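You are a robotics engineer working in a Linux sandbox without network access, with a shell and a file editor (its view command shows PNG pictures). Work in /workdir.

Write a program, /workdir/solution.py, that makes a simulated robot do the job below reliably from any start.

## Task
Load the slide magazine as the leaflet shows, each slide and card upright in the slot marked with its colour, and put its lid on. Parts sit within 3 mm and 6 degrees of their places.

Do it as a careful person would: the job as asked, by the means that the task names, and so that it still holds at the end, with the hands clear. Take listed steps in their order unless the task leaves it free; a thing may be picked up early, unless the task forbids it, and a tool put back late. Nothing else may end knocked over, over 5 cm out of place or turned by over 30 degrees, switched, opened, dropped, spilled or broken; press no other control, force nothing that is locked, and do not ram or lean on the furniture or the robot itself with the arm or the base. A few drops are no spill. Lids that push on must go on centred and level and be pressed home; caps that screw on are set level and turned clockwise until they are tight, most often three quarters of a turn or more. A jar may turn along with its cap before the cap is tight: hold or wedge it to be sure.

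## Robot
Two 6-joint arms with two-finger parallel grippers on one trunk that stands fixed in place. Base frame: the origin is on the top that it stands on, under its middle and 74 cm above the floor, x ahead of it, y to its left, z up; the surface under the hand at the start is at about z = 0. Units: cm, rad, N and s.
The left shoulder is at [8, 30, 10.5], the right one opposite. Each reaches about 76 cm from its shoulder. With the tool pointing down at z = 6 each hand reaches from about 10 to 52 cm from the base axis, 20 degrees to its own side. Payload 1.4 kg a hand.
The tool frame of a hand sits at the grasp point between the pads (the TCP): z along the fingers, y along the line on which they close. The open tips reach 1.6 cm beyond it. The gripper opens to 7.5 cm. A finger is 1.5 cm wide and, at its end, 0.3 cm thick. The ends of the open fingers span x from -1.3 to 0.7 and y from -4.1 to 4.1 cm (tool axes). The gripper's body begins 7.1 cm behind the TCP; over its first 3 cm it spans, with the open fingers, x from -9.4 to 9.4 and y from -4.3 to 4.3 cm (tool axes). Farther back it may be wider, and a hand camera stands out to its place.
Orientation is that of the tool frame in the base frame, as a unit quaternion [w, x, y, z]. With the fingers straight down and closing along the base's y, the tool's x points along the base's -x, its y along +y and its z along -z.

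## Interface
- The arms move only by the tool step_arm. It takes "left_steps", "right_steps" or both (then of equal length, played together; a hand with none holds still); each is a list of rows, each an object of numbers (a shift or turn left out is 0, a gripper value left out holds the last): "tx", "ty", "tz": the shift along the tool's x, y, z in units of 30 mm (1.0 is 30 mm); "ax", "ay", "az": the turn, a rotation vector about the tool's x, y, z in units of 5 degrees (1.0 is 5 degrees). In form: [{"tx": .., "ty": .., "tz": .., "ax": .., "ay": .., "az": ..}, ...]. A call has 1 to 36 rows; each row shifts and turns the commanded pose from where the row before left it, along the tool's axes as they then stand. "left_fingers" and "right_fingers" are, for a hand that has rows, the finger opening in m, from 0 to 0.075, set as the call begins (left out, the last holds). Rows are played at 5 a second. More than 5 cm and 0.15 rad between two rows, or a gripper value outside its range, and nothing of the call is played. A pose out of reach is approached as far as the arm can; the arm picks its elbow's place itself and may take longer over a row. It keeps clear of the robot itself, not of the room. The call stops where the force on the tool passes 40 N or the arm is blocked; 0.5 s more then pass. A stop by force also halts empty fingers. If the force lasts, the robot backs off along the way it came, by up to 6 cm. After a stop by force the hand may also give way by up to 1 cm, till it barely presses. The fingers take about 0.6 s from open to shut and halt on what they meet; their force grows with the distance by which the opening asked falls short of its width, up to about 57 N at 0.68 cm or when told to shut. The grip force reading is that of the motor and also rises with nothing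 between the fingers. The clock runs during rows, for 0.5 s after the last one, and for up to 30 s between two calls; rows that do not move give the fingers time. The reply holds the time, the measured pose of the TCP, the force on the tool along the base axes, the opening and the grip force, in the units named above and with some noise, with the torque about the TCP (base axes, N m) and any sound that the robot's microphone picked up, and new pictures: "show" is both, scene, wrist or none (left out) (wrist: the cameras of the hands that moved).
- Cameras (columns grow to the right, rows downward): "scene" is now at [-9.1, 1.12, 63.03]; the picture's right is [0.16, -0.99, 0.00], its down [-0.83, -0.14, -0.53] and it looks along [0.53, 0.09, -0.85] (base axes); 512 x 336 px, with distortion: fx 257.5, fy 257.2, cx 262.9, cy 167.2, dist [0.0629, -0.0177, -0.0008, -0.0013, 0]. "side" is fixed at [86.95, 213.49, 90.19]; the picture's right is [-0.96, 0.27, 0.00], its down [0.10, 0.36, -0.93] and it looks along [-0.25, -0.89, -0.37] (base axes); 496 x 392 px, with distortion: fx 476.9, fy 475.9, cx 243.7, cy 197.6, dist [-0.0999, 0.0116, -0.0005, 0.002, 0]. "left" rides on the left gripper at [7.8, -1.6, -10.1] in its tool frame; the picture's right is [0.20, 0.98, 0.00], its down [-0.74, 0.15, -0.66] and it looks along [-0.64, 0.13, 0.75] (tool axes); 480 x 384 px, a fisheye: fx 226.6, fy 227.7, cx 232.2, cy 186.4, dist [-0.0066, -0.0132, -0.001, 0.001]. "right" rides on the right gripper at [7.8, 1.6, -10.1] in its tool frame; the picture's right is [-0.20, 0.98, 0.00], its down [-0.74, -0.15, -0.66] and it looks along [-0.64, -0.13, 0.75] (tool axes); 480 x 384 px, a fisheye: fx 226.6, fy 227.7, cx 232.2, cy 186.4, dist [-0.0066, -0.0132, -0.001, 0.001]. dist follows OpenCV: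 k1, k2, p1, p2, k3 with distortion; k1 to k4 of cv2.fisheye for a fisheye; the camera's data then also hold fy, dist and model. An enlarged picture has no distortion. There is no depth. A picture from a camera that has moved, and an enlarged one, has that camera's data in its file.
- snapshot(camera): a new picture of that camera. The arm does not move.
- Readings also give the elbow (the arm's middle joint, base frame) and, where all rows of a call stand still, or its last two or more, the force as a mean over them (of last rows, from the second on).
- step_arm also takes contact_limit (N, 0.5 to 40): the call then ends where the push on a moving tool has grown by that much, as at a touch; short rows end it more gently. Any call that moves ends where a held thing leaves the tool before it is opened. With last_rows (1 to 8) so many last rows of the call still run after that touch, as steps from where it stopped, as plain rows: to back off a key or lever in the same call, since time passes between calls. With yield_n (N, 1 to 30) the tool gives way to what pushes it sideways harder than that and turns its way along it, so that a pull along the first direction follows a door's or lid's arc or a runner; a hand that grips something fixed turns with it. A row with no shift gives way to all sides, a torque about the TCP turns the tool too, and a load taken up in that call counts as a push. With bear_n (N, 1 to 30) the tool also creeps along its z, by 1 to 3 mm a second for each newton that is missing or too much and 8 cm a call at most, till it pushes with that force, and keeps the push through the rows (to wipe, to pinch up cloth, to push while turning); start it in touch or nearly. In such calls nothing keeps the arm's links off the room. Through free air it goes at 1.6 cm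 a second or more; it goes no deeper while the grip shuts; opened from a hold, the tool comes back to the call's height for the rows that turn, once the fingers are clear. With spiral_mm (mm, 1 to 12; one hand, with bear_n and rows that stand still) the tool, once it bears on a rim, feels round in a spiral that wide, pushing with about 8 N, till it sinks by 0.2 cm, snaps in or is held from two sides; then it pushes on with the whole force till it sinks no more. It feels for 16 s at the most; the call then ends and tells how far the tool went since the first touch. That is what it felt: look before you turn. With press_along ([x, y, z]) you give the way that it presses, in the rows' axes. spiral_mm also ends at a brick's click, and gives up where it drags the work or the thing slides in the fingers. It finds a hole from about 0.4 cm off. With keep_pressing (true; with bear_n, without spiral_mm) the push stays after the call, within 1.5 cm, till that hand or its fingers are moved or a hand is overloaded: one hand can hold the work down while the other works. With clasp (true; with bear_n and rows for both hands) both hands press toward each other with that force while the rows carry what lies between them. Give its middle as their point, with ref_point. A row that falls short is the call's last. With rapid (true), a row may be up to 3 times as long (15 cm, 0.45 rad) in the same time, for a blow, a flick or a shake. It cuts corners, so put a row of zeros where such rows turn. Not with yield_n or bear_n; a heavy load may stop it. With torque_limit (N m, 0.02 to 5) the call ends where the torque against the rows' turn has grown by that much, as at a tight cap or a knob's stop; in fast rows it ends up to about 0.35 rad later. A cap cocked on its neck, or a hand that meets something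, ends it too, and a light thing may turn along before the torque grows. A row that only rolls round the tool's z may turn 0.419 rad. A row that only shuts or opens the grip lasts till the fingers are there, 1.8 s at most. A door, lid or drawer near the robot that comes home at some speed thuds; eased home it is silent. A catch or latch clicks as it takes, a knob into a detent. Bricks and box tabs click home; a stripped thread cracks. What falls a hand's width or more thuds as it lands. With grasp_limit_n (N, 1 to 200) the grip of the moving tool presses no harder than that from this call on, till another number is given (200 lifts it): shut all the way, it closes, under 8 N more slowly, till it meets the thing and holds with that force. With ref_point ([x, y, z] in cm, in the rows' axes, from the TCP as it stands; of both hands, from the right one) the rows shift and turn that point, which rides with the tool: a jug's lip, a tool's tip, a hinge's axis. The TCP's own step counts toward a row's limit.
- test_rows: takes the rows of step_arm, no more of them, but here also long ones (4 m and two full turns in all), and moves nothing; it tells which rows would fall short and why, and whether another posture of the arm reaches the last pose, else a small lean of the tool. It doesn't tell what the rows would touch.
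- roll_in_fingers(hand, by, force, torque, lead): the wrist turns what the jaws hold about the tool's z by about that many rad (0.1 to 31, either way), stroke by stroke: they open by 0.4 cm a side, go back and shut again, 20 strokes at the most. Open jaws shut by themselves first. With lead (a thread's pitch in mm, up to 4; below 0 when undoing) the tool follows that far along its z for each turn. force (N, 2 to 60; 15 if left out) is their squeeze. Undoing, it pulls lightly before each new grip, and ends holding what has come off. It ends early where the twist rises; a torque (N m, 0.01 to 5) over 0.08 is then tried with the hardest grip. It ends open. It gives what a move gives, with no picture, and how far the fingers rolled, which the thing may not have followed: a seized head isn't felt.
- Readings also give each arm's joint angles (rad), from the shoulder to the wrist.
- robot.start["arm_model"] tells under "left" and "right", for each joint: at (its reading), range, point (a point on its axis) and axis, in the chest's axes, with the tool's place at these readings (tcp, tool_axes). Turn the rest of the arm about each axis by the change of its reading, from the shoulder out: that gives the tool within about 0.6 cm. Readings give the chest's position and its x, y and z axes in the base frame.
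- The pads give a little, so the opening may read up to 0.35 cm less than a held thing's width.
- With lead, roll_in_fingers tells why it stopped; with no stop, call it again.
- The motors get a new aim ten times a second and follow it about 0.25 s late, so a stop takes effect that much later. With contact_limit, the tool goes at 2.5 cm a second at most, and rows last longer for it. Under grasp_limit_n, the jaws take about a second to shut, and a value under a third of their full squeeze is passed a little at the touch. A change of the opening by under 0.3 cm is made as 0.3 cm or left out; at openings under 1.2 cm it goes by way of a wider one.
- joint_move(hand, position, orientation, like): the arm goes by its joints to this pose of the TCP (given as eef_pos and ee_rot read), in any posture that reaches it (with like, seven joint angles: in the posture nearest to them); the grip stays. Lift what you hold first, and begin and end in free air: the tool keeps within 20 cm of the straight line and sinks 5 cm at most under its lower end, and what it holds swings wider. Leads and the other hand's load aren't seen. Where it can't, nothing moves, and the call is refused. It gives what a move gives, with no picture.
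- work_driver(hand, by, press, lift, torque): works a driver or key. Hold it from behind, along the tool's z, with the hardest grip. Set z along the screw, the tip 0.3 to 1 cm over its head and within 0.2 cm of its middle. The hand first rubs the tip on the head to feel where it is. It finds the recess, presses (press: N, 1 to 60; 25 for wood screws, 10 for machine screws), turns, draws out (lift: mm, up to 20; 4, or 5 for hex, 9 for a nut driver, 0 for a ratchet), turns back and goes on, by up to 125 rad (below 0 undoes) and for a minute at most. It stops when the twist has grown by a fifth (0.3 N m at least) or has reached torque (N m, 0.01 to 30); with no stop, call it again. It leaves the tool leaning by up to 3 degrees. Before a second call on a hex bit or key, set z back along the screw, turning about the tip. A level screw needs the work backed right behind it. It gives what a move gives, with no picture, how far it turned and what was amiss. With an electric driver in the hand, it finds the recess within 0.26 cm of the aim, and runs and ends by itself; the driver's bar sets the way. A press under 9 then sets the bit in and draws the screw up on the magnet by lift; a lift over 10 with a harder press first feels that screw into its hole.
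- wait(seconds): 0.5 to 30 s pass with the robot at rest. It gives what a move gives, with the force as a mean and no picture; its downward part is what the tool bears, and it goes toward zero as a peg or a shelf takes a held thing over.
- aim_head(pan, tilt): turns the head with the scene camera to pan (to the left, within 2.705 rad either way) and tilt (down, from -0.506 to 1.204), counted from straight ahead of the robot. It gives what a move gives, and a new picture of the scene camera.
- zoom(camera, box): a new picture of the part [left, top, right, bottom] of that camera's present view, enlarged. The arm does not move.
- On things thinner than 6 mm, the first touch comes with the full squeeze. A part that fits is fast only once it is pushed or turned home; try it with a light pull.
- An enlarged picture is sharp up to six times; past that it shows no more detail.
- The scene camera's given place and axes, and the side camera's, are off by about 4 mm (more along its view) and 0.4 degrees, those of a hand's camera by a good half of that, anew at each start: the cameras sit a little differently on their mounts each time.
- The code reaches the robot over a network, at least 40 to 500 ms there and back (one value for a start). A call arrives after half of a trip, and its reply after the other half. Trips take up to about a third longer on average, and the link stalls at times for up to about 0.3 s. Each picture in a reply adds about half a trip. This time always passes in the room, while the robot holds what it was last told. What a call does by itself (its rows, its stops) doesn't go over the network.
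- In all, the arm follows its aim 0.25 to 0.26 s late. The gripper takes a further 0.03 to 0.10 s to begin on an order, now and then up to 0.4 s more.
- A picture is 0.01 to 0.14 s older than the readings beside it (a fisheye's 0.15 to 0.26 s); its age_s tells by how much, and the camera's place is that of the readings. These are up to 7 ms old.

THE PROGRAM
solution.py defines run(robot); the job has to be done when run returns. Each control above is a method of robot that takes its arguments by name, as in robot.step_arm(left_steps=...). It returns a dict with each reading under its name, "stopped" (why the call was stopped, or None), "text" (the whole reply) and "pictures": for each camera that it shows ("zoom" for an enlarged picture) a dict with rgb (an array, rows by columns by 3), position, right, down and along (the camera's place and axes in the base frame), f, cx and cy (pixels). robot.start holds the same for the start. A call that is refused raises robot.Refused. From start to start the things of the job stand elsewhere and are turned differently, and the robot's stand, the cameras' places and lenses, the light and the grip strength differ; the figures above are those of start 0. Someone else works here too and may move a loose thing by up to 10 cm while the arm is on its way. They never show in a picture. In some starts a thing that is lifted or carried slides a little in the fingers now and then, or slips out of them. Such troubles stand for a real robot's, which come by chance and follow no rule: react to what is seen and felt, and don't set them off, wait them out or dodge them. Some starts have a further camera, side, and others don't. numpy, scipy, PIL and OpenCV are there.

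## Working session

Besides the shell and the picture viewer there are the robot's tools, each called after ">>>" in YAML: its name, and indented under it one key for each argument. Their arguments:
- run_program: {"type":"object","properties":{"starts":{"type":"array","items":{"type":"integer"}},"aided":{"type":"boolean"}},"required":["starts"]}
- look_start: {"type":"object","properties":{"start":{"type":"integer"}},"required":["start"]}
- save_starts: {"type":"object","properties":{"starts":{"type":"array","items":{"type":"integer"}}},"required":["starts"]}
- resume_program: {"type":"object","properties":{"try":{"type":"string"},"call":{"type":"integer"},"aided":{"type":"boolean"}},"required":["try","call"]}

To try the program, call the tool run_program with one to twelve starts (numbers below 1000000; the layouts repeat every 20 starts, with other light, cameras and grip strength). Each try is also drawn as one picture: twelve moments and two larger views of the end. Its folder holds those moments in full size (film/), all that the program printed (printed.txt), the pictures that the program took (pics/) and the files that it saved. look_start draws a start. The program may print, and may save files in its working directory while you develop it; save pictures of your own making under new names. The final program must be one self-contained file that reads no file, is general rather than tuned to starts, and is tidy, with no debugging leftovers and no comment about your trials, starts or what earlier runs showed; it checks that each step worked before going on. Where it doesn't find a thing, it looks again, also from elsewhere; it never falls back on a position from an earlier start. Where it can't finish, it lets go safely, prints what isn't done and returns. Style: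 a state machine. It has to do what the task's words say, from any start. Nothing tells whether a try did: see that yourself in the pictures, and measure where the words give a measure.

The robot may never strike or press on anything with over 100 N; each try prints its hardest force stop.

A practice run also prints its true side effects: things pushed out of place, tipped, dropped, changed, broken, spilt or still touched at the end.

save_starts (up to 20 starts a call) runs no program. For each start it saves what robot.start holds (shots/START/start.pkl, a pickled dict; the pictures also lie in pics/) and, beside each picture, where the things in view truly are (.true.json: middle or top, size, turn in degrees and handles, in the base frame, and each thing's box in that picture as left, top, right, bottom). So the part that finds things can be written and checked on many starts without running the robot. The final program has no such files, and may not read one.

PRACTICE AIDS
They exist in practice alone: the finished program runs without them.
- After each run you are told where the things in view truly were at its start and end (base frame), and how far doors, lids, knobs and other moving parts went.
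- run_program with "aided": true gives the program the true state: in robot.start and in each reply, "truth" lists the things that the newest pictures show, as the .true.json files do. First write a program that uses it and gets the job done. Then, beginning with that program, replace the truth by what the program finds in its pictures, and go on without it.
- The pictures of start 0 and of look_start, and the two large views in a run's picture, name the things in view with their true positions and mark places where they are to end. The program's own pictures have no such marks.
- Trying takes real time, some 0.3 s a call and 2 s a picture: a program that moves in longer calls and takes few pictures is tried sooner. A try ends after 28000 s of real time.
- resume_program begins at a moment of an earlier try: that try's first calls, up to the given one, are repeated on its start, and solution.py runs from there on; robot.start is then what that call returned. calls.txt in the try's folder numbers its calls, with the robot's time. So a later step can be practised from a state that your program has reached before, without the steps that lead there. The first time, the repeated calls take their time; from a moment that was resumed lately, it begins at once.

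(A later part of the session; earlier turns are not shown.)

```bash
cd /workdir/dev; cat p3_fit.py p4_kit.py
```

```text
# ---------------------------------------------------------------- fitting a shape to a picture

class Shape:
    """What a thing looks like: short pieces of its edges, spots of known colour, and its solid boxes."""

    def __init__(self, boxes=()):
        self.edges, self.spots, self.boxes = np.zeros((0, 13)), np.zeros((0, 6)), list(boxes)

    def line(self, a, b, weight=1.0, piece=0.7, across=(0, 0, 0), step=(0, 0, 0)):
        """An edge; step is the change of colour when it is crossed along across, where that is known."""
        a, b = np.array(a, float), np.array(b, float)
        n = max(1, round(np.linalg.norm(b - a) / piece))
        rows = [np.r_[a + (b - a) * (i + 0.5) / n, (b - a) * 0.4 / n, across, step, weight] for i in range(n)]
        self.edges = np.vstack([self.edges, rows])

    def outline(self, box, weight=1.0, piece=0.7, axes=(0, 1, 2)):
        corners = box.corners()
        for axis in axes:
            bit = 4 >> axis
            for i in range(8):
                if not i & bit:
                    self.line(corners[i], corners[i | bit], weight, piece)

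    def sticker(self, x0, x1, y0, y1, z, step):
        """The rim of a flat coloured patch that faces up."""
        size = np.linalg.norm(step)
        for a, b, across in (((x0, y0), (x1, y0), (0, 1)), ((x0, y1), (x1, y1), (0, -1)),
                             ((x0, y0), (x0, y1), (1, 0)), ((x1, y0), (x1, y1), (-1, 0))):
            self.line((*a, z), (*b, z), min(1.0, 2 * size), 0.75, (*across, 0), step / size)

    def paint(self, points, colour):
        points = np.atleast_2d(points)
        self.spots = np.vstack([self.spots, np.c_[points, np.tile(colour, (len(points), 1))]])

    def corners(self):
        return np.vstack([box.corners() for box in self.boxes])

    def filling(self):
        """Small balls (x, y, z, radius) over the first box."""
        box = self.boxes[0]
        points = grid(*[np.linspace(-h, h, 1 + int(np.ceil(h))) if h > 0.5 else [0] for h in box.half])
        return np.c_[apply(box.T, points), np.full(len(points), 0.2)]

    def add(self, other, T):
        edges, spots = other.edges.copy(), other.spots.copy()
        edges[:, :3], spots[:, :3] = apply(T, edges[:, :3]), apply(T, spots[:, :3])
        edges[:, 3:6], edges[:, 6:9] = edges[:, 3:6] @ T[:3, :3].T, edges[:, 6:9] @ T[:3, :3].T
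        self.edges, self.spots = np.vstack([self.edges, edges]), np.vstack([self.spots, spots])
        self.boxes += [box.at(T) for box in other.boxes]
        return self


class Match:
    """A shape's pose T in the camera's frame, with the share of its edges that were seen there."""

    def __init__(self, T, score=0.0, colour=0.0, count=0, spread=None):
        self.T, self.score, self.colour, self.count, self.spread = T, score, colour, count, spread


class Fitter:
    """Finds a shape in a picture, near the pose T (camera's frame); other boxes, in that frame, hide parts of it."""

    def __init__(self, picture, shape, T, hiding=()):
        self.picture, self.shape, self.T, self.hiding = picture, shape, T, list(hiding)

    def visible(self, T, points):
        X = apply(T, points)
        boxes = [box.at(T).grown(-0.02) for box in self.shape.boxes] + self.hiding
        return (X[:, 2] > 1) & self.picture.inside(self.picture.pixels(X), 3) & seen(np.zeros(3), X, boxes)

    def moves(self, T, points):
        """Pixels of the points, and how they move with a small twist of the shape."""
        uv = self.picture.pixels(apply(T, points))
        steps = np.eye(6) * 1e-3
        return uv, np.stack([self.picture.pixels(apply(T @ twist(s), points)) - uv for s in steps], -1) * 1e3

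    def pieces(self, T):
        """The edges in view, their pixel spans and their pixel normals."""
        e = self.shape.edges
        e = e[self.visible(T, e[:, :3] + e[:, 3:6]) & self.visible(T, e[:, :3] - e[:, 3:6])]
        uv = self.picture.pixels(apply(T, e[:, :3]))
        span = self.picture.pixels(apply(T, e[:, :3] + e[:, 3:6])) - uv
        length = np.linalg.norm(span, axis=1, keepdims=True)
        normal = span[:, ::-1] * [1, -1] / np.maximum(length, 1e-6)
        across = self.picture.pixels(apply(T, e[:, :3] + 0.01 * e[:, 6:9])) - uv
        normal *= np.where((across * normal).sum(1, keepdims=True) < 0, -1, 1)
        keep = length[:, 0] > 0.2
        return e[keep], span[keep], normal[keep]

    @staticmethod
    def strength(change, step):
        """How much a change of colour is like the edge's own, from 0 to 1."""
        g = np.where(step.any(-1), np.maximum((change * step).sum(-1), 0), np.linalg.norm(change, axis=-1))
        return g ** 2 / (g ** 2 + 0.03 ** 2), g

    def likeness(self, T, twists, blur):
        """For each twist of the shape, how well the spots' colours agree with the picture."""
        spots = self.shape.spots[self.visible(T, self.shape.spots[:, :3])]
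        if len(spots) < 6:
            return np.zeros(len(twists))
        uv, J = self.moves(T, spots[:, :3])
        want = hue_space(spots[:, 3:])
        want -= want.mean(0)
        out = []
        for part in np.array_split(twists, 1 + len(twists) * len(spots) // 400000):
            got = hue_space(self.picture.sample(uv + np.einsum("nij,hj->hni", J, part), blur))
            got -= got.mean(1, keepdims=True)
            out.append((got * want).sum((1, 2)) / np.sqrt(((got ** 2).sum((1, 2)) + 1e-3) * (want ** 2).sum() + 1e-9))
        return np.concatenate(out)

    def crispness(self, T, twists, blur):
        """For each twist of the shape, how well its edges lie on edges of the picture."""
        e, _, normal = self.pieces(T)
        if not len(e):
            return np.zeros(len(twists))
        uv, J = self.moves(T, e[:, :3])
        out = []
        for part in np.array_split(twists, 1 + len(twists) * len(e) // 400000):
            at = uv + np.einsum("nij,hj->hni", J, part)
            change = self.picture.sample(at + normal * blur, blur) - self.picture.sample(at - normal * blur, blur)
            out.append(self.strength(change * 0.35, e[:, 9:12])[0] @ e[:, 12] / e[:, 12].sum())
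        return np.concatenate(out)

    def search(self, spread, grain, keep=3, tries=4000, colour=1.0):
        """The best few poses within the spread (a covariance of twists), each good to about grain cm."""
        random = np.random.default_rng(0)
        values, axes = np.linalg.eigh(spread)
        root = axes * np.sqrt(np.maximum(values, 0))
        blur = max(0.8, round(grain * self.picture.f[0] / np.linalg.norm(self.T[:3, 3]), 1))

        def merit(units, width):
            twists = units @ root.T
            return (self.crispness(self.T, twists, width) + colour * self.likeness(self.T, twists, width)
                    - 0.004 * (units ** 2).sum(1))

        points = self.shape.edges[self.visible(self.T, self.shape.edges[:, :3]), :3]
        if len(points) < 4:
            return []
        J = self.moves(self.T, points)[1].reshape(-1, 6) @ root
        gains, ways = np.linalg.eigh(J.T @ J / len(points))
        gains = np.sqrt(np.maximum(gains, 1e-9))
        units = random.normal(size=(tries, 6)) * 1.2
        scores, found = merit(units, 1.5 * blur), []
        for _ in range(3 * keep):
            best = units[np.argmax(scores)]
            scores[np.linalg.norm((units - best) @ ways * gains, axis=1) < 5 * blur] = -9
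            for width in (3.0, 2.0, 1.2, 0.7):
                near = best + random.normal(size=(120, 6)) * np.minimum(width * blur / gains, 0.3 * width) @ ways.T
                near[0] = best
                values = merit(near, blur)
                best = near[np.argmax(values)]
            found.append((values.max(), self.T @ twist(root @ best)))
        return [T for _, T in sorted(found, key=lambda pair: -pair[0])[:keep]]

    def offsets(self, T, window):
        """For each edge in view: the offset (px) to the likeliest edge of the picture, its strength and its lever."""
        e, span, normal = self.pieces(T)
        uv, J = self.moves(T, e[:, :3])
        d = np.arange(-2.5 * window - 1.5, 2.5 * window + 1.6, 0.5)
        at = (uv[:, None, None] + d[:, None, None] * normal[:, None, None]
              + np.linspace(-1, 1, 7)[:, None] * span[:, None, None])
        profile = self.picture.sample(at).mean(2)
        power, g = self.strength(profile[:, 2:] - profile[:, :-2], e[:, None, 9:12])
        d = d[2:-2]
        low, mid, high = g[:, :-2], g[:, 1:-1], g[:, 2:]
        merit = np.where((mid >= low) & (mid > high), power[:, 1:-1] * np.exp(-0.5 * (d / window) ** 2), 0)
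        rows, best = np.arange(len(e)), merit.argmax(1)
        fine = 0.25 * (high - low)[rows, best] / np.maximum((2 * mid - low - high)[rows, best], 1e-6)
        power = np.where(merit[rows, best] > 0, power[rows, best + 1], 0)
        return d[best] + np.clip(fine, -0.25, 0.25), power, e[:, 12], np.einsum("ni,nij->nj", normal, J)

    def refine(self, T, spread, windows=(4, 3, 2, 1.5, 1.2, 1, 1)):
        """Draws the edges onto those of the picture, from T on."""
        prior = np.linalg.inv(spread + np.eye(6) * 1e-9)
        for window in windows:
            if len(self.pieces(T)[0]) < 6:
                return Match(T)
            d, power, weight, J = self.offsets(T, window)
            away = untwist(inv(self.T) @ T)
            step = np.zeros(6)
            for _ in range(4):
                w = weight * power / (1 + ((d - J @ step) / (0.6 * window)) ** 2) ** 2
                information = J.T @ (J * w[:, None]) + prior
                step = np.linalg.solve(information, J.T @ (w * d) - prior @ away)
            T = T @ twist(step)
        score = (weight * power * np.exp(-0.5 * (d - J @ step) ** 2)).sum() / weight.sum()
        colour = self.likeness(T, np.zeros((1, 6)), 0.7)[0]
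        return Match(T, score, colour, weight.sum(), np.linalg.inv(information))

    def find(self, spread, grain=0.1, keep=3, tries=4000, colour=1.0):
        matches = [self.refine(T, spread) for T in self.search(spread, grain, keep, tries, colour)]
        return max(matches, key=lambda m: m.score + colour * m.colour, default=Match(self.T))


def sweep(picture, eye, shape, keep, margin=2.5):
    """The likeliest few places of a shape on the whole table, by its colours and those of the bare top round it."""
    (x, y), t = np.abs(shape.boxes[0].corners()).max(0)[:2] + margin, np.linspace(-1, 1, 7)
    spots = shape.spots[::1 + len(shape.spots) // 90]
    if margin:
        ring = np.vstack([grid(x * t, [-y, y], [0]), grid([-x, x], y * t, [0])])
        spots = np.vstack([spots, np.c_[ring, np.tile(TOP, (len(ring), 1))]])
    xs, ys, pad = np.arange(-35.0, 121), np.arange(-100.0, 101), 30
    levels = {z: hue_space(picture.sample(picture.pixels(apply(inv(eye), grid(xs, ys, [z]))), 1.0))
              .reshape(len(xs), len(ys), 3) for z in set(spots[:, 2])}
    want = hue_space(spots[:, 3:]).astype(np.float32)
    want -= want.mean(0)
    yaws, scores = np.arange(48) * np.pi / 24, []
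    for yaw in yaws:
        cells = apply(flat(pad, pad, yaw), spots[:, :3]).round().astype(int)
        got = np.stack([levels[z][i:i - 2 * pad, j:j - 2 * pad] for (i, j, _), z in zip(cells, spots[:, 2])])
        got -= got.mean(0)
        power = (want ** 2).sum()
        scores.append(np.einsum("nxyc,nc->xy", got, want) / np.sqrt(power * (np.einsum("nxyc,nxyc->xy", got, got) + 0.3 * power)))
    scores, places, found = np.ravel(scores), grid(yaws, xs[pad:-pad], ys[pad:-pad]), []
    for _ in range(keep):
        yaw, x, y = places[scores.argmax()]
        found.append(flat(x, y, yaw))
        scores[(np.hypot(*(places[:, 1:] - (x, y)).T) < 8) & (np.abs(wrap(places[:, 0] - yaw, np.pi)) < 0.6)] = -1
    return found


def hue_space(rgb):
    """Colours in terms that count hue for more than brightness."""
    return rgb @ np.array([[0.35, 1.0, 0.6], [0.35, -1.0, 0.6], [0.35, 0.0, -1.2]], np.float32)


def spread_of(cm, degrees):
    """A covariance of twists from the standard deviations along and about the axes."""
    return np.diag(np.r_[np.broadcast_to(cm, 3), np.radians(np.broadcast_to(degrees, 3))] ** 2)


def carried(spread, T):
    """The spread of twists in one frame, as twists of the frame that lies at T in it."""
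    R, (x, y, z) = T[:3, :3], T[:3, 3]
    A = np.block([[R.T, R.T @ np.array([[0, z, -y], [-z, 0, x], [y, -x, 0]])], [np.zeros((3, 3)), R.T]])
    return A @ spread @ A.T

# ---------------------------------------------------------------- the kit

ORDER = ("brown", "grey", "pink", "green", "purple", "orange", "card",
         "black", "teal", "red", "white", "blue", "yellow", "card")
PALETTE = {name: np.array(rgb) / 255 for name, rgb in {
    "brown": (112, 62, 42), "grey": (140, 140, 140), "pink": (232, 125, 165), "green": (50, 135, 50),
    "purple": (110, 55, 145), "orange": (245, 120, 35), "card": (228, 195, 125), "black": (52, 52, 50),
    "teal": (40, 170, 155), "red": (205, 45, 42), "white": (235, 232, 222), "blue": (50, 75, 175),
    "yellow": (240, 205, 35)}.items()}
PLATE, WALL, LABEL = np.array([0.76, 0.74, 0.69]), np.array([0.62, 0.59, 0.5]), np.array([0.82, 0.2, 0.19])
WOOD, TOP, TINT = np.array([0.42, 0.22, 0.13]), np.array([0.85, 0.78, 0.42]), np.array([0.62, 0.65, 0.52])
PAPER, BLACK = np.array([0.88, 0.85, 0.75]), np.array([0.13, 0.13, 0.13])

DECK, FLOOR, LEDGE, RIM = 1.5, 1.6, 2.45, 3.81
SLIDE = np.array([2.5, 0.15, 2.5])
GROOVES = ((-3.3, 0.8), (3.3, 2.0))
SEATS = [shift(x, y, z + SLIDE[2]) for (y, z), xs in zip(GROOVES, ((-12, -4, 4, 12), (-8, 0, 8))) for x in xs]
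LID_BODY, LID_BAR = Box.spanning((-3.3, -6.35, 0), (3.3, 6.35, 5.6)), Box.spanning((-0.58, -2.4, 5.6), (0.58, 2.4, 7.16))
LID_SEAT = shift(0, 0.78, LEDGE)


def slot(k):
    """Where the middle of a slide is, in the magazine's frame, when it stands in slot k."""
    return shift(0, 5.99 - 0.8 * k, FLOOR + SLIDE[2])


def magazine_shape():
    """x runs along the slots, y from the label to the far end."""
    s = Shape([Box.spanning((-5.4, -8.25, 0), (5.4, 8.25, DECK)), Box.spanning((-3.38, -5.62, 0), (3.38, 7.18, LEDGE)),
               Box.spanning((-2.95, -5.19, 0), (2.95, 6.77, 3.3)),
               *[Box.spanning((side * 2.72, -5.19, 0), (side * 2.78, 6.77, RIM)) for side in (-1, 1)]])
    s.sticker(-2.99, 2.99, -7.91, -6.0, DECK, LABEL - PLATE)
    s.paint(grid(np.linspace(-2.7, 2.7, 7), [-7.7, -6.25], [DECK]), LABEL)
    s.paint(grid([-4.8, -3.8, 3.8, 4.8], [-7.5, -6.5, -5.5, 7.0, 7.7], [DECK]), PLATE)
    s.paint(grid([-2.4, 0, 2.4], np.linspace(-4, 6, 5), [3.5]), WALL)
    for side in (-1, 1):
        for k, name in enumerate(ORDER):
            y = slot(k)[1, 3]
            s.sticker(*sorted((side * 3.57, side * 5.08)), y - 0.35, y + 0.35, DECK, PALETTE[name] - PLATE)
            s.paint(grid(side * np.array([3.95, 4.4, 4.85]), [y], [DECK]), PALETTE[name])
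            if k:
                crest = (side * 2.03, y + 0.4, 3.63)
                s.line(crest, (side * 2.6, *crest[1:]), 0.4)
                for flank in (y + 0.18, y + 0.62):
                    s.line((crest[0], flank, 3.3), (side * 2.6, flank, 3.3), 0.3)
                    s.line((crest[0], flank, 3.3), crest, 0.3)
        for x, z in ((3.38, LEDGE), (2.95, 3.55), (2.75, RIM)):
            s.line((side * x, -5, z), (side * x, 6.6, z), 0.5)
    for y in (-5.62, 7.18):
        s.line((-3.2, y, LEDGE), (3.2, y, LEDGE), 0.3)
    return s


def rack_shape(seats=()):
    """x runs along the two grooves; the one at +y is a step higher."""
    s = Shape([Box.spanning((-15, -4.5, 0), (15, 4.5, 0.8)), Box.spanning((-15, 2.13, 0.8), (15, 4.5, 2.0)),
               *[Box.spanning((-15, y + side * 0.21, z), (15, y + side * 0.96, z + 1.2))
                 for y, z in GROOVES for side in (-1, 1)]])
    for box in s.boxes:
        s.outline(box, 0.7, 1.5, axes=[0])
        s.outline(box, 1.0, 0.8, axes=[1, 2])
    along = np.linspace(-14, 14, 10)
    for y, z in ((-3.9, 2.0), (-1.2, 0.8), (1.0, 0.8), (2.7, 3.2), (3.9, 3.2)):
        s.paint(grid(along, [y], [z]), WOOD)
    s.paint(grid(along, [-5.6, 5.6], [0]), TOP)
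    for seat in seats:
        s.add(slide_shape("slide"), seat)
    return s


def slide_shape(name):
    """x runs along the top edge and y through the faces."""
    s = Shape([Box(np.eye(4), SLIDE)] + [Box.spanning((-1.25, -0.15, 2.5), (1.25, 0.15, 3.4))] * (name == "card"))
    for box in s.boxes:
        trimmed = box.grown(-0.012)
        s.outline(trimmed, 0.5, 0.6, axes=[0, 2])
        s.outline(trimmed, 2.0, axes=[1])
    return s


def lid_shape():
    s = Shape([LID_BODY, LID_BAR])
    for box in s.boxes:
        s.outline(box)
    s.paint(grid([-2.6, 2.6], np.linspace(-5.5, 5.5, 6), [5.6]), TINT)
    s.paint(grid([-1, 1], [-5.5, -4.5, 4.5, 5.5], [5.6]), TINT)
    s.paint(grid([0], np.linspace(-1.9, 1.9, 8), [7.16]), BLACK)
    return s


def leaflet_shape():
    """The board leans back along y from its foot on the x axis; a plate and a prop stand behind it."""
    board, wide, high = pose(turn([1.05, 0, 0]), (0, 0, 0.2)), 19.5, 30.4
    s = Shape([Box(board @ shift(0, high / 2, -1.55), (wide, high / 2, 1.5)),
               Box.spanning((-wide, 4, 0), (wide, 19, 6)), Box.spanning((-wide, 10, 0), (wide, 19, 16))])
    s.outline(Box(board @ shift(0, high / 2), (wide, high / 2, 0)), 0.5, 2.0, axes=[0, 1])
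    drawings = np.vstack([grid([-0.74, -0.23, 0.26, 0.75], [0.44, 0.73], [0]), grid([-0.12, 0.6], [0.15], [0])])
    blanks = np.vstack([grid([-0.45, 0.05, 0.53], [0.52, 0.8], [0]), grid([-0.45, 0.3, 0.85], [0.08, 0.2], [0]),
                        grid([0.3, 0.6, 0.9], [0.95], [0])])
    for places, colour in ((drawings, PAPER * 0.6), (blanks, PAPER)):
        for aside in (-0.7, 0.7):
            s.paint(apply(board, places * [wide, high, 0] + [aside, 0, 0]), colour)
    s.paint(grid(np.linspace(-wide, wide, 9), [-2.0], [0]), TOP)
    s.paint(grid([-wide - 2.5, wide + 2.5], [0, 2, 4], [0]), TOP)
    return s


def fingers_shape(opening):
    """The fingers' outline as the hand's camera sees it when they are wide open, in the tool frame."""
    s, darker = Shape(), -np.ones(3) / np.sqrt(3)
    for side in (-1, 1):
        heel, toe, nail, waist, root, back = [(x, side * (opening / 2 + y), z) for x, y, z in (
            (-0.57, 0, 1.44), (0.73, 0, 1.44), (0.73, 0.26, 1.44), (0.75, 0.72, -1.26), (0.95, 1.43, -3.5), (-4.49, 0, -4))]
        s.line(toe, heel, 1, 0.4, (0, 0, -1), darker)
        s.line(heel, back, 1, 0.5, (1, 0, 0), darker)
        s.line(toe, nail, 2, 0.4, (0, 0, -1), darker)
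        s.line(nail, waist, 1, 0.4, (0, -side, 0), darker)
        s.line(waist, root, 1, 0.5, (0, -side, 0), darker)
    return s


def colour_misfits(picture, T, hiding):
    """How unlike each colour of the palette the frame of a slide is, whose pose T is in the camera's frame."""
    face = 0.15 * np.sign(inv(T)[1, 3])
    rim = np.vstack([grid([-2.2, -1.9, -1.6, 1.6, 1.9, 2.2], [0], [2.5]),
                     grid(np.linspace(-2.2, 2.2, 9), [face], [2.1]), grid([-2.2, 2.2], [face], [-0.5, 0.3, 1.1])])
    top = np.arange(len(rim)) < 6
    X = apply(T, rim)
    good = seen(np.zeros(3), X, hiding) & picture.inside(picture.pixels(X))
    good &= top | (abs(inv(T)[1, 3]) > 0.15 * np.linalg.norm(T[:3, 3]))
    if good.sum() < 3:
        return np.zeros(len(PALETTE))
    got = picture.sample(picture.pixels(X[good]), 0.5)[:, None, None]
    gains = np.exp(np.linspace(-0.7, 0.4, 12))[:, None]
    want = np.minimum(gains[..., None] * np.array(list(PALETTE.values())) * picture.cast(), 1)
    usual = np.where(top[good], 0.0, -0.15)[:, None, None]
    misfit = np.linalg.norm(hue_space(got - want), axis=-1) + 0.3 * np.abs(np.log(gains) - usual)
    return np.median(misfit.min(1), axis=0)
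```

```bash
cd /workdir/dev; cat p5_belief.py p6_arm.py p7_cell.py
```

```text
# ---------------------------------------------------------------- what is known

class Belief:
    """One Kalman filter for the errors of the arms, the cameras and the things' poses."""

    def __init__(self):
        self.mean, self.cov, self.rows = np.zeros(0), np.zeros((0, 0)), {}

    def __getitem__(self, key):
        return self.mean[self.rows[key]]

    def renew(self, key, spread, keep=0.0):
        """Forgets all but a share of what is known under this key."""
        if key not in self.rows:
            self.rows[key] = np.arange(len(spread)) + len(self.mean)
            self.mean, self.cov = np.pad(self.mean, (0, len(spread))), np.pad(self.cov, (0, len(spread)))
        rows = self.rows[key]
        self.mean[rows] *= keep
        self.cov[rows] *= keep
        self.cov[:, rows] *= keep
        self.loosen(key, (1 - keep ** 2) * spread)

    def loosen(self, key, spread):
        self.cov[np.ix_(self.rows[key], self.rows[key])] += spread

    def expect(self, keys, predict):
        """A predicted pose, how it turns on each error, and its spread."""
        T, H = predict(), np.zeros((6, len(self.mean)))
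        for row in np.concatenate([self.rows[key] for key in keys]):
            self.mean[row] += 1e-4
            H[:, row] = untwist(inv(T) @ predict()) / 1e-4
            self.mean[row] -= 1e-4
        return T, H, H @ self.cov @ H.T + spread_of(0.025, 0.2)

    def learn(self, expected, match):
        T, H, spread = expected
        gain = self.cov @ H.T @ np.linalg.inv(spread)
        self.mean += gain @ untwist(inv(T) @ match.T)
        self.cov -= gain @ (spread - match.spread) @ gain.T


class Thing:
    """A thing on the table or in a hand; its pose is kept in the frame of its holder."""

    def __init__(self, belief, name, shape, T, spread, holder=None):
        self.belief, self.name, self.shape = belief, name, shape
        self.put(T, spread, holder)

    def put(self, T, spread, holder=None):
        self.base, self.holder = T, holder
        self.belief.renew(self, spread)

    @property
    def local(self):
        return self.base @ twist(self.belief[self])

    @property
    def T(self):
        return self.holder.T @ self.local if self.holder else self.local

    @property
    def keys(self):
        return [self] + (self.holder.keys if self.holder else [])

    def boxes(self):
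        T = self.T
        return [box.at(T) for box in self.shape.boxes]

# ---------------------------------------------------------------- an arm

PARKED = np.array([0.0, -0.45, 1.35, 0.9, np.pi / 2, 0.0])
FRICTION_LAG = np.array([[-6, -16, -19, -13, -11, -9], [6, 14, 12, 11, 13, 10]]) / 1000
STICK_SLIP = np.array([2.0, 3.0, 3.5, 2.5, 2.5, 2.5]) / 1000
ROW_UNITS = np.r_[[3.0] * 3, [np.radians(5)] * 3]
ARM_ERRORS = np.diag(np.r_[[0.025, 0.025, 0.025, 0.04, 0.03, 0.03], [0.3] * 3, [0.008] * 3, [3e-4, 3e-4, 1e-3],
                           [0.001, 0.001]] ** 2)
WOBBLE = np.diag(np.array([0.0015, 0.0012, 0.0012, 0.002, 0.002, 0.002]) ** 2)


class Arm:
    """Moves one arm along joint paths, making up for its friction and for the errors of its readings."""

    def __init__(self, robot, hand, belief):
        self.robot, self.hand, self.belief = robot, hand, belief
        self.chain, self.wide = Chain(robot.start, hand), Picture(robot.start["pictures"][hand])
        self.keys = [(hand, "errors"), (hand, "wobble"), (hand, "fingers")]
        for key, spread in zip(self.keys, (ARM_ERRORS, WOBBLE, spread_of(0.25, 0.3))):
            belief.renew(key, spread)
        self.lag, self.way, self.held = FRICTION_LAG.copy(), np.zeros(6), None
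        self.take(robot.start)
        self.aim, self.in_step = self.read, False

    def take(self, reply):
        self.reply, self.opening = reply, reply[self.hand + "_opening"]
        self.read = np.array(reply[self.hand + "_joint angles"])[JOINTS]

    def offsets(self, q):
        """True less read joint angles: fixed errors, sag under the arm's weight, and play in the gears."""
        errors = self.belief[self.keys[0]]
        *joints, (tcp, _) = self.chain.frames(q)
        out = np.zeros(np.shape(q)) + errors[:6] + self.belief[self.keys[1]]
        for j, (p, _) in enumerate(joints):
            out[..., j + 1] += errors[12 + j] * (np.linalg.norm((tcp - p)[..., :2], axis=-1) - (30, 30, 8)[j])
        out[..., [0, 4]] += (errors[15:] - [0.0025, 0.0014]) * self.way[[0, 4]]
        return out

    @property
    def mount(self):
        """The true tool frame, in the one that the chain gives."""
        return self.chain.camera @ twist(self.belief[self.keys[0]][6:12]) @ inv(self.lens)

    @property
    def lens(self):
        """The camera in the true tool frame."""
        return twist(self.belief[self.keys[2]]) @ self.chain.camera

    @property
    def q(self):
        return self.read + self.offsets(self.read)

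    @property
    def T(self):
        return self.chain.forward(self.q) @ self.mount

    @property
    def eye(self):
        return self.T @ self.lens

    def solve(self, T):
        """True joint angles for these poses of the tool, and their room to the limits."""
        q, room = self.chain.inverse(T @ inv(self.mount))
        return q, np.where(room > -0.3, self.room(q), room)

    def room(self, q):
        return self.chain.room(q - self.offsets(q))

    def line(self, *poses, step=0.5):
        """The joint path along straight lines from where the tool is through these poses."""
        out = [self.T]
        for T in poses:
            A, (cm, rad) = out[-1], apart(out[-1], T)
            out += [between(A, T, s) for s in np.linspace(0, 1, 2 + int(max(cm, 25 * rad) / step))[1:]]
        return self.solve(np.array(out))[0]

    def sync(self):
        """Sets the commanded pose, which a stop leaves unknown, to where the arm is."""
        self.aim = np.clip(self.read, self.chain.limits[:, 0] + 0.03, self.chain.limits[:, 1] - 0.03)
        T = self.chain.forward(self.aim)
        quaternion = np.roll(Rotation.from_matrix(T[:3, :3]).as_quat(), 1)
        self.take(self.robot.joint_move(hand=self.hand, position=T[:3, 3].tolist(), orientation=quaternion.tolist()))
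        self.in_step = True

    def rows(self, path, speed):
        """Commanded joint angles, row by row, along a path of true ones."""
        path = path - self.offsets(path)
        poses = self.chain.forward(path)
        steps = np.array([apart(A, B) for A, B in zip(poses, poses[1:])]) * [1, 27]
        along = np.r_[0, np.cumsum(np.maximum(steps.max(1), 25 * np.abs(np.diff(path, axis=0)).max(1)) + 1e-9)]
        count = int(np.ceil(along[-1] / speed))
        if count > 2:
            paces = np.minimum(1, (np.minimum(np.arange(count + 2), np.arange(count + 2)[::-1]) + 1) / 2.6)
        else:
            paces = np.ones(count)
        at = np.cumsum(paces) / paces.sum() * along[-1]
        wanted = np.stack([np.interp(at, along, path[:, j]) for j in range(6)], 1)
        lag, last, aims = self.aim - self.read, self.read, []
        lag = np.where(np.abs(wanted - last).max(0) < 0.001, np.clip(lag, *0.5 * self.lag), lag)
        for q in wanted:
            change = np.where(np.abs(q - last) < 0.001, 0, q - last)
            lag = np.where(change > 0, np.maximum(lag, self.lag[1]), lag)
            lag = np.where(change < 0, np.minimum(lag, self.lag[0]), lag)
            lag = np.where(np.abs(q - self.read) > 0.012, np.clip(lag, *self.lag), lag)
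            self.way, last = np.clip(self.way + change / 0.003, -1, 1), last + change
            aims.append(last + lag)
        return aims + aims[-1:] * 2

    def play(self, wanted, **options):
        """Sends rows; tells whether all were played."""
        aims = [self.aim]
        for aim in np.clip(wanted, self.chain.limits[:, 0] + 0.005, self.chain.limits[:, 1] - 0.005):
            cm, rad = apart(self.chain.forward(aims[-1]), self.chain.forward(aim))
            aims += list(np.linspace(aims[-1], aim, 2 + int(max(cm / 4.7, rad / 0.14)))[1:])
        aims = aims[1:]
        for first in range(0, len(aims), 36):
            poses = self.chain.forward(np.array([self.aim, *aims[first:first + 36]]))
            rows = [dict(zip(("tx", "ty", "tz", "ax", "ay", "az"), (untwist(inv(A) @ B) / ROW_UNITS).tolist()))
                    for A, B in zip(poses, poses[1:])]
            self.take(self.robot.step_arm(**{self.hand + "_steps": rows}, **options))
            self.aim = aims[first:first + 36][-1]
            if self.reply["stopped"]:
                self.aim, self.in_step = self.read, False
                return False
        return True

    def follow(self, path, speed=3.0, opening=None, **options):
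        """Follows a path of true joint angles at speed cm a row; tells whether it got to the end."""
        before = self.read
        if opening is not None:
            options[self.hand + "_fingers"] = opening / 100
        done = self.play(self.rows(path, speed), **options)
        moved = self.read - before
        self.belief.renew(self.keys[1], WOBBLE, keep=0.97 * np.exp(-np.abs(moved).max() / 0.4))
        if done and self.in_step:
            for side, sign in enumerate((-1, 1)):
                surprise = np.clip(self.aim - self.read - self.lag[side], -0.004, 0.004)
                self.lag[side] += 0.3 * surprise * (sign * moved > 0.02) * (self.way == sign)
        return done

    def go(self, *poses, speed=1.0, **options):
        return self.follow(self.line(*poses), speed, **options)

    def nudge(self, T, point, speed=0.5, **options):
        """Moves toward the pose T with as few joints as will do, for each one that breaks loose adds an error."""
        q = self.q
        J = self.chain.jacobian(q)
        J[:3] += np.cross(J[3:].T, apply(self.T, point) - self.chain.forward(q)[:3, 3]).T
        J /= np.array([0.08, 0.08, 0.2, 0.02, 0.02, 0.025])[:, None]
        want, choices = J @ (self.solve(T)[0] - q), []
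        for used in grid(*[[0, 1]] * 6)[1:]:
            change = np.linalg.lstsq(J * used, want, rcond=None)[0]
            cost = ((J @ change - want) ** 2).sum() + ((J * used * STICK_SLIP) ** 2).sum()
            choices.append((cost + 9 * (self.chain.room(self.read + change) < 0.02), change))
        return self.follow(np.linspace(q, q + min(choices, key=lambda o: o[0])[1], 4), speed, **options)

    def miss(self, T, point):
        """How far the tool is from the pose T, in cm at a point of it; height and tilt count for less."""
        away = turn_of(self.T[:3, :3] @ T[:3, :3].T)
        return np.linalg.norm(np.r_[(apply(self.T, point) - apply(T, point)) * [1, 1, 0.35], 2.5 * away])

    def settle(self, T, point, within, tries=5):
        for _ in range(tries):
            if self.miss(T, point) < within or not self.nudge(T, point):
                break
        return self.miss(T, point) < 2 * within

    def grip(self, opening, rows=3, **options):
        return self.play([self.aim] * rows, **{self.hand + "_fingers": opening / 100}, **options)

    def picture(self, points=None):
        """A picture of the hand's camera: enlarged to show these points, or else the whole view."""
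        if points is None:
            picture = Picture(self.robot.snapshot(camera=self.hand)["pictures"][self.hand])
        else:
            box = self.wide.frame(apply(inv(self.eye), points))
            picture = Picture(self.robot.zoom(camera=self.hand, box=box)["pictures"]["zoom"])
        read = self.chain.inverse(picture.T @ inv(self.chain.camera))[0]
        if np.abs(read - self.read).max() < 0.05:
            self.read = read
        return picture

    def boxes(self):
        """What of the hand may hide things from its camera."""
        T, gap = self.T, self.opening / 2
        boxes = [Box.spanning((x, side * gap, z), (0.75, side * (gap + thick), -7)) for side in (-1, 1)
                 for x, thick, z in ((-0.6, 0.3, 1.5), (-1.4, 0.5, 0.3), (-2.6, 0.8, -1.3), (-4.5, 1.5, -3.2))]
        return [box.at(T) for box in boxes + [Box.spanning((-9.4, -4.3, -11), (1.4, 4.3, -6.6))]]

    def balls(self, q, opening=None):
        """Centres and radii of the balls that fill the arm and what it holds."""
        hand = self.chain.hand_balls(self.opening if opening is None else opening)
        if self.held:
            filling = self.held.shape.filling()
            hand = np.vstack([hand, np.c_[apply(self.held.local, filling[:, :3]), filling[:, 3]]])
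        return self.chain.balls(q, np.c_[apply(self.mount, hand[:, :3]), hand[:, 3]])


class Head:
    """The scene camera."""

    keys = ["head"]

    def __init__(self, robot, belief):
        self.robot, self.belief = robot, belief
        self.wide, self.angles = Picture(robot.start["pictures"]["scene"]), robot.start["head pan, tilt"]
        belief.renew("head", spread_of([0.4, 0.4, 0.7], 0.4))

    @property
    def eye(self):
        return self.wide.T @ twist(self.belief["head"])

    def aim(self, pan, tilt):
        self.angles = float(np.clip(pan, -2.6, 2.6)), float(np.clip(tilt, 0, 1.2))
        self.wide = Picture(self.robot.aim_head(pan=self.angles[0], tilt=self.angles[1])["pictures"]["scene"])
        self.belief.loosen("head", spread_of(0.02, 0.05))

    def picture(self, points=None):
        """The whole view, or one enlarged to show these points; the head turns to them if it has to."""
        if points is None:
            self.wide = Picture(self.robot.snapshot(camera="scene")["pictures"]["scene"])
            return self.wide
        if not self.wide.inside(self.wide.project(points), 8).all():
            x, y, z = points.mean(0) - self.eye[:3, 3]
            self.aim(np.arctan2(y, x), np.arctan2(-z, np.hypot(x, y)))
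        box = self.wide.frame(apply(inv(self.eye), points))
        return Picture(self.robot.zoom(camera="scene", box=box)["pictures"]["zoom"])

# ---------------------------------------------------------------- the work place

STANDING = spread_of([1.2, 1.2, 0.01], [0.03, 0.03, 6])
JOSTLED = spread_of([0.08, 0.08, 0], [0, 0, 0.4])
IN_GROOVE = carried(spread_of([0.25, 0.03, 0.02], [1.5, 0.3, 0.4]), shift(0, 0, 2))
CRUISE = 7.8
POST = [Box.spanning((-5.2, -5.2, 0), (5.2, 5.2, 5.5)), Box(pose(turn([0, -0.2, 0]), (-6, 0, 32)), (2.6, 2.6, 33))]


class Trouble(Exception):
    """A step didn't work."""


class Cell:
    """The robot and the things round it: looking at them, and moving between them."""

    def __init__(self, robot):
        self.robot, self.belief, self.things, self.leaflet = robot, Belief(), [], None
        self.head = Head(robot, self.belief)
        self.arms = [Arm(robot, hand, self.belief) for hand in ("left", "right")]

    def add(self, name, shape, T, spread, holder=None):
        self.things.append(Thing(self.belief, name, shape, T, spread, holder))
        return self.things[-1]

    def hiding(self, viewer, thing):
        """The boxes, in the camera's frame, that may hide a thing."""
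        boxes = [box for other in self.things if other is not thing and other.name != "lid" for box in other.boxes()]
        back = inv(viewer.eye)
        return [box.at(back).grown(-0.02) for box in boxes + (viewer.boxes() if viewer in self.arms else [])]

    def match(self, viewer, picture, thing, extra=0.0, **options):
        """Fits a thing to a picture, within what is known of it and an extra spread."""
        T, H, spread = self.belief.expect(viewer.keys + thing.keys, lambda: inv(viewer.eye) @ thing.T)
        return Fitter(picture, thing.shape, T, self.hiding(viewer, thing)).find(1.5 * spread + extra, **options), \
            (T, H, 1.5 * spread + extra)

    def see(self, viewer, picture, thing, least, **options):
        """Learns where a thing is from a picture; tells whether it was there."""
        match, expected = self.match(viewer, picture, thing, **options)
        if match.score < least:
            return False
        self.belief.learn(expected, match)
        return True

    def obstacles(self, arm, things):
        boxes = POST + [Box(shift(*other.chain.foot), (4.2, 4.2, 7)) for other in self.arms]
        boxes += [box for thing in things if thing.holder is not arm for box in thing.boxes()]
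        if self.leaflet:
            wall = Box.spanning((-90, 22, 0), (90, 60, 120)).at(self.leaflet.T)
            boxes += [box.grown(0.8) for box in self.leaflet.boxes()] + [wall]
        return boxes

    def clearance(self, arm, q, things=(), floor=0.0, opening=None):
        """The least gap (cm) round the arm at these joint angles; the upper arm's foot is left out."""
        centres, radii = arm.balls(q, opening)
        own, own_radii = centres[..., :5, :], radii[:5]
        centres, radii = centres[..., 2:, :], radii[2:]
        gaps = centres[..., 2] - floor
        low, high = centres.reshape(-1, 3).min(0) - 9, centres.reshape(-1, 3).max(0) + 9
        for box in self.obstacles(arm, things):
            corners = box.corners()
            if (corners.max(0) > low).all() and (corners.min(0) < high).all():
                gaps = np.minimum(gaps, box.distance(centres))
        other = next(a for a in self.arms if a is not arm)
        for centre, radius in zip(*[part[:18] for part in other.balls(other.q)]):
            gaps = np.minimum(gaps, np.linalg.norm(centres - centre, axis=-1) - radius - 3)
        inner = np.linalg.norm(centres[..., 11:, None, :] - own[..., None, :, :], axis=-1) - own_radii - 1
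        gaps[..., 11:] = np.minimum(gaps[..., 11:], inner.min(-1))
        return (gaps - radii).min(-1)

    def route(self, arm, goal):
        """A short joint path to the goal that keeps above all that stands on the table."""
        start, random = arm.q, np.random.default_rng(0)
        ends = self.clearance(arm, np.array([start, goal]), floor=CRUISE)
        ways = [[start, goal]]
        for scale in np.linspace(0.05, 1, 260):
            shares = np.sort(random.uniform(0.1, 0.9, 1 + (scale > 0.3)))[:, None]
            aside = (random.normal(size=6) * [0.2, 0.4, 0.5, 0.6, 0.4, 0.1] - [0, 0.6, 0, 0.2, 0, 0]) * scale
            ways.append([start, *(start + shares * (goal - start) + aside), goal])
        for way in sorted(ways, key=lambda w: np.linalg.norm(np.diff(w, axis=0), axis=1).sum()):
            path = np.vstack([np.linspace(a, b, 2 + int(np.abs(b - a).max() / 0.05))[:-1] for a, b in zip(way, way[1:])]
                             + [goal])
            away = np.abs(path[:, None] - [start, goal]).max(-1)
            need = np.minimum(1.2, (ends - 0.3 + 3 * away).min(1))
            room = np.minimum(0.05, (arm.room(path[[0, -1]]) - 0.01 + 0.2 * away).min(1))
            if (arm.room(path) > room).all() and (self.clearance(arm, path, floor=CRUISE) > need).all():
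                return path
        raise Trouble(f"the {arm.hand} arm finds no free way")

    def travel(self, arm, goal, **options):
        if not arm.in_step:
            arm.sync()
        if not arm.follow(self.route(arm, goal), **options):
            raise Trouble(f"the {arm.hand} arm was stopped on its way")

    def park(self, arm):
        goal = np.r_[arm.q[0], PARKED[1:]]
        if np.abs(goal - arm.q).max() > 0.2:
            self.travel(arm, goal)

    def seek(self, name, shape, viewer, picture, least, margin=2.5, yaw=6, avoid=()):
        """Looks over a whole picture for a thing, and at each likely place closely."""
        spread, eye, leads = spread_of([1.5, 1.5, 0.4], [0.4, 0.4, yaw]), viewer.eye, []
        for T in sweep(picture, eye, shape, 6, margin):
            if all(box.distance(T[:3, 3] + UP) > 1 for box in avoid):
                match = Fitter(picture, shape, inv(eye) @ T).find(spread, grain=0.4, keep=2, tries=1500)
                leads.append((match.score + match.colour, levelled(eye @ match.T)))
        for _, T in sorted(leads, key=lambda lead: -lead[0])[:3]:
            close = viewer.picture(apply(T, shape.corners() * 1.15))
            ways = [Fitter(close, shape, inv(viewer.eye) @ T @ F).find(spread, grain=0.15) for F in (np.eye(4), HALF_TURN)]
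            best = max(ways, key=lambda m: m.score + m.colour)
            print('  seek', name, np.round(T[:2, 3]), [(round(float(m.score), 2), round(float(m.colour), 2)) for m in ways])
            if best.score > least[0] and best.colour > least[1]:
                return levelled(viewer.eye @ best.T), close
        return None, None
```

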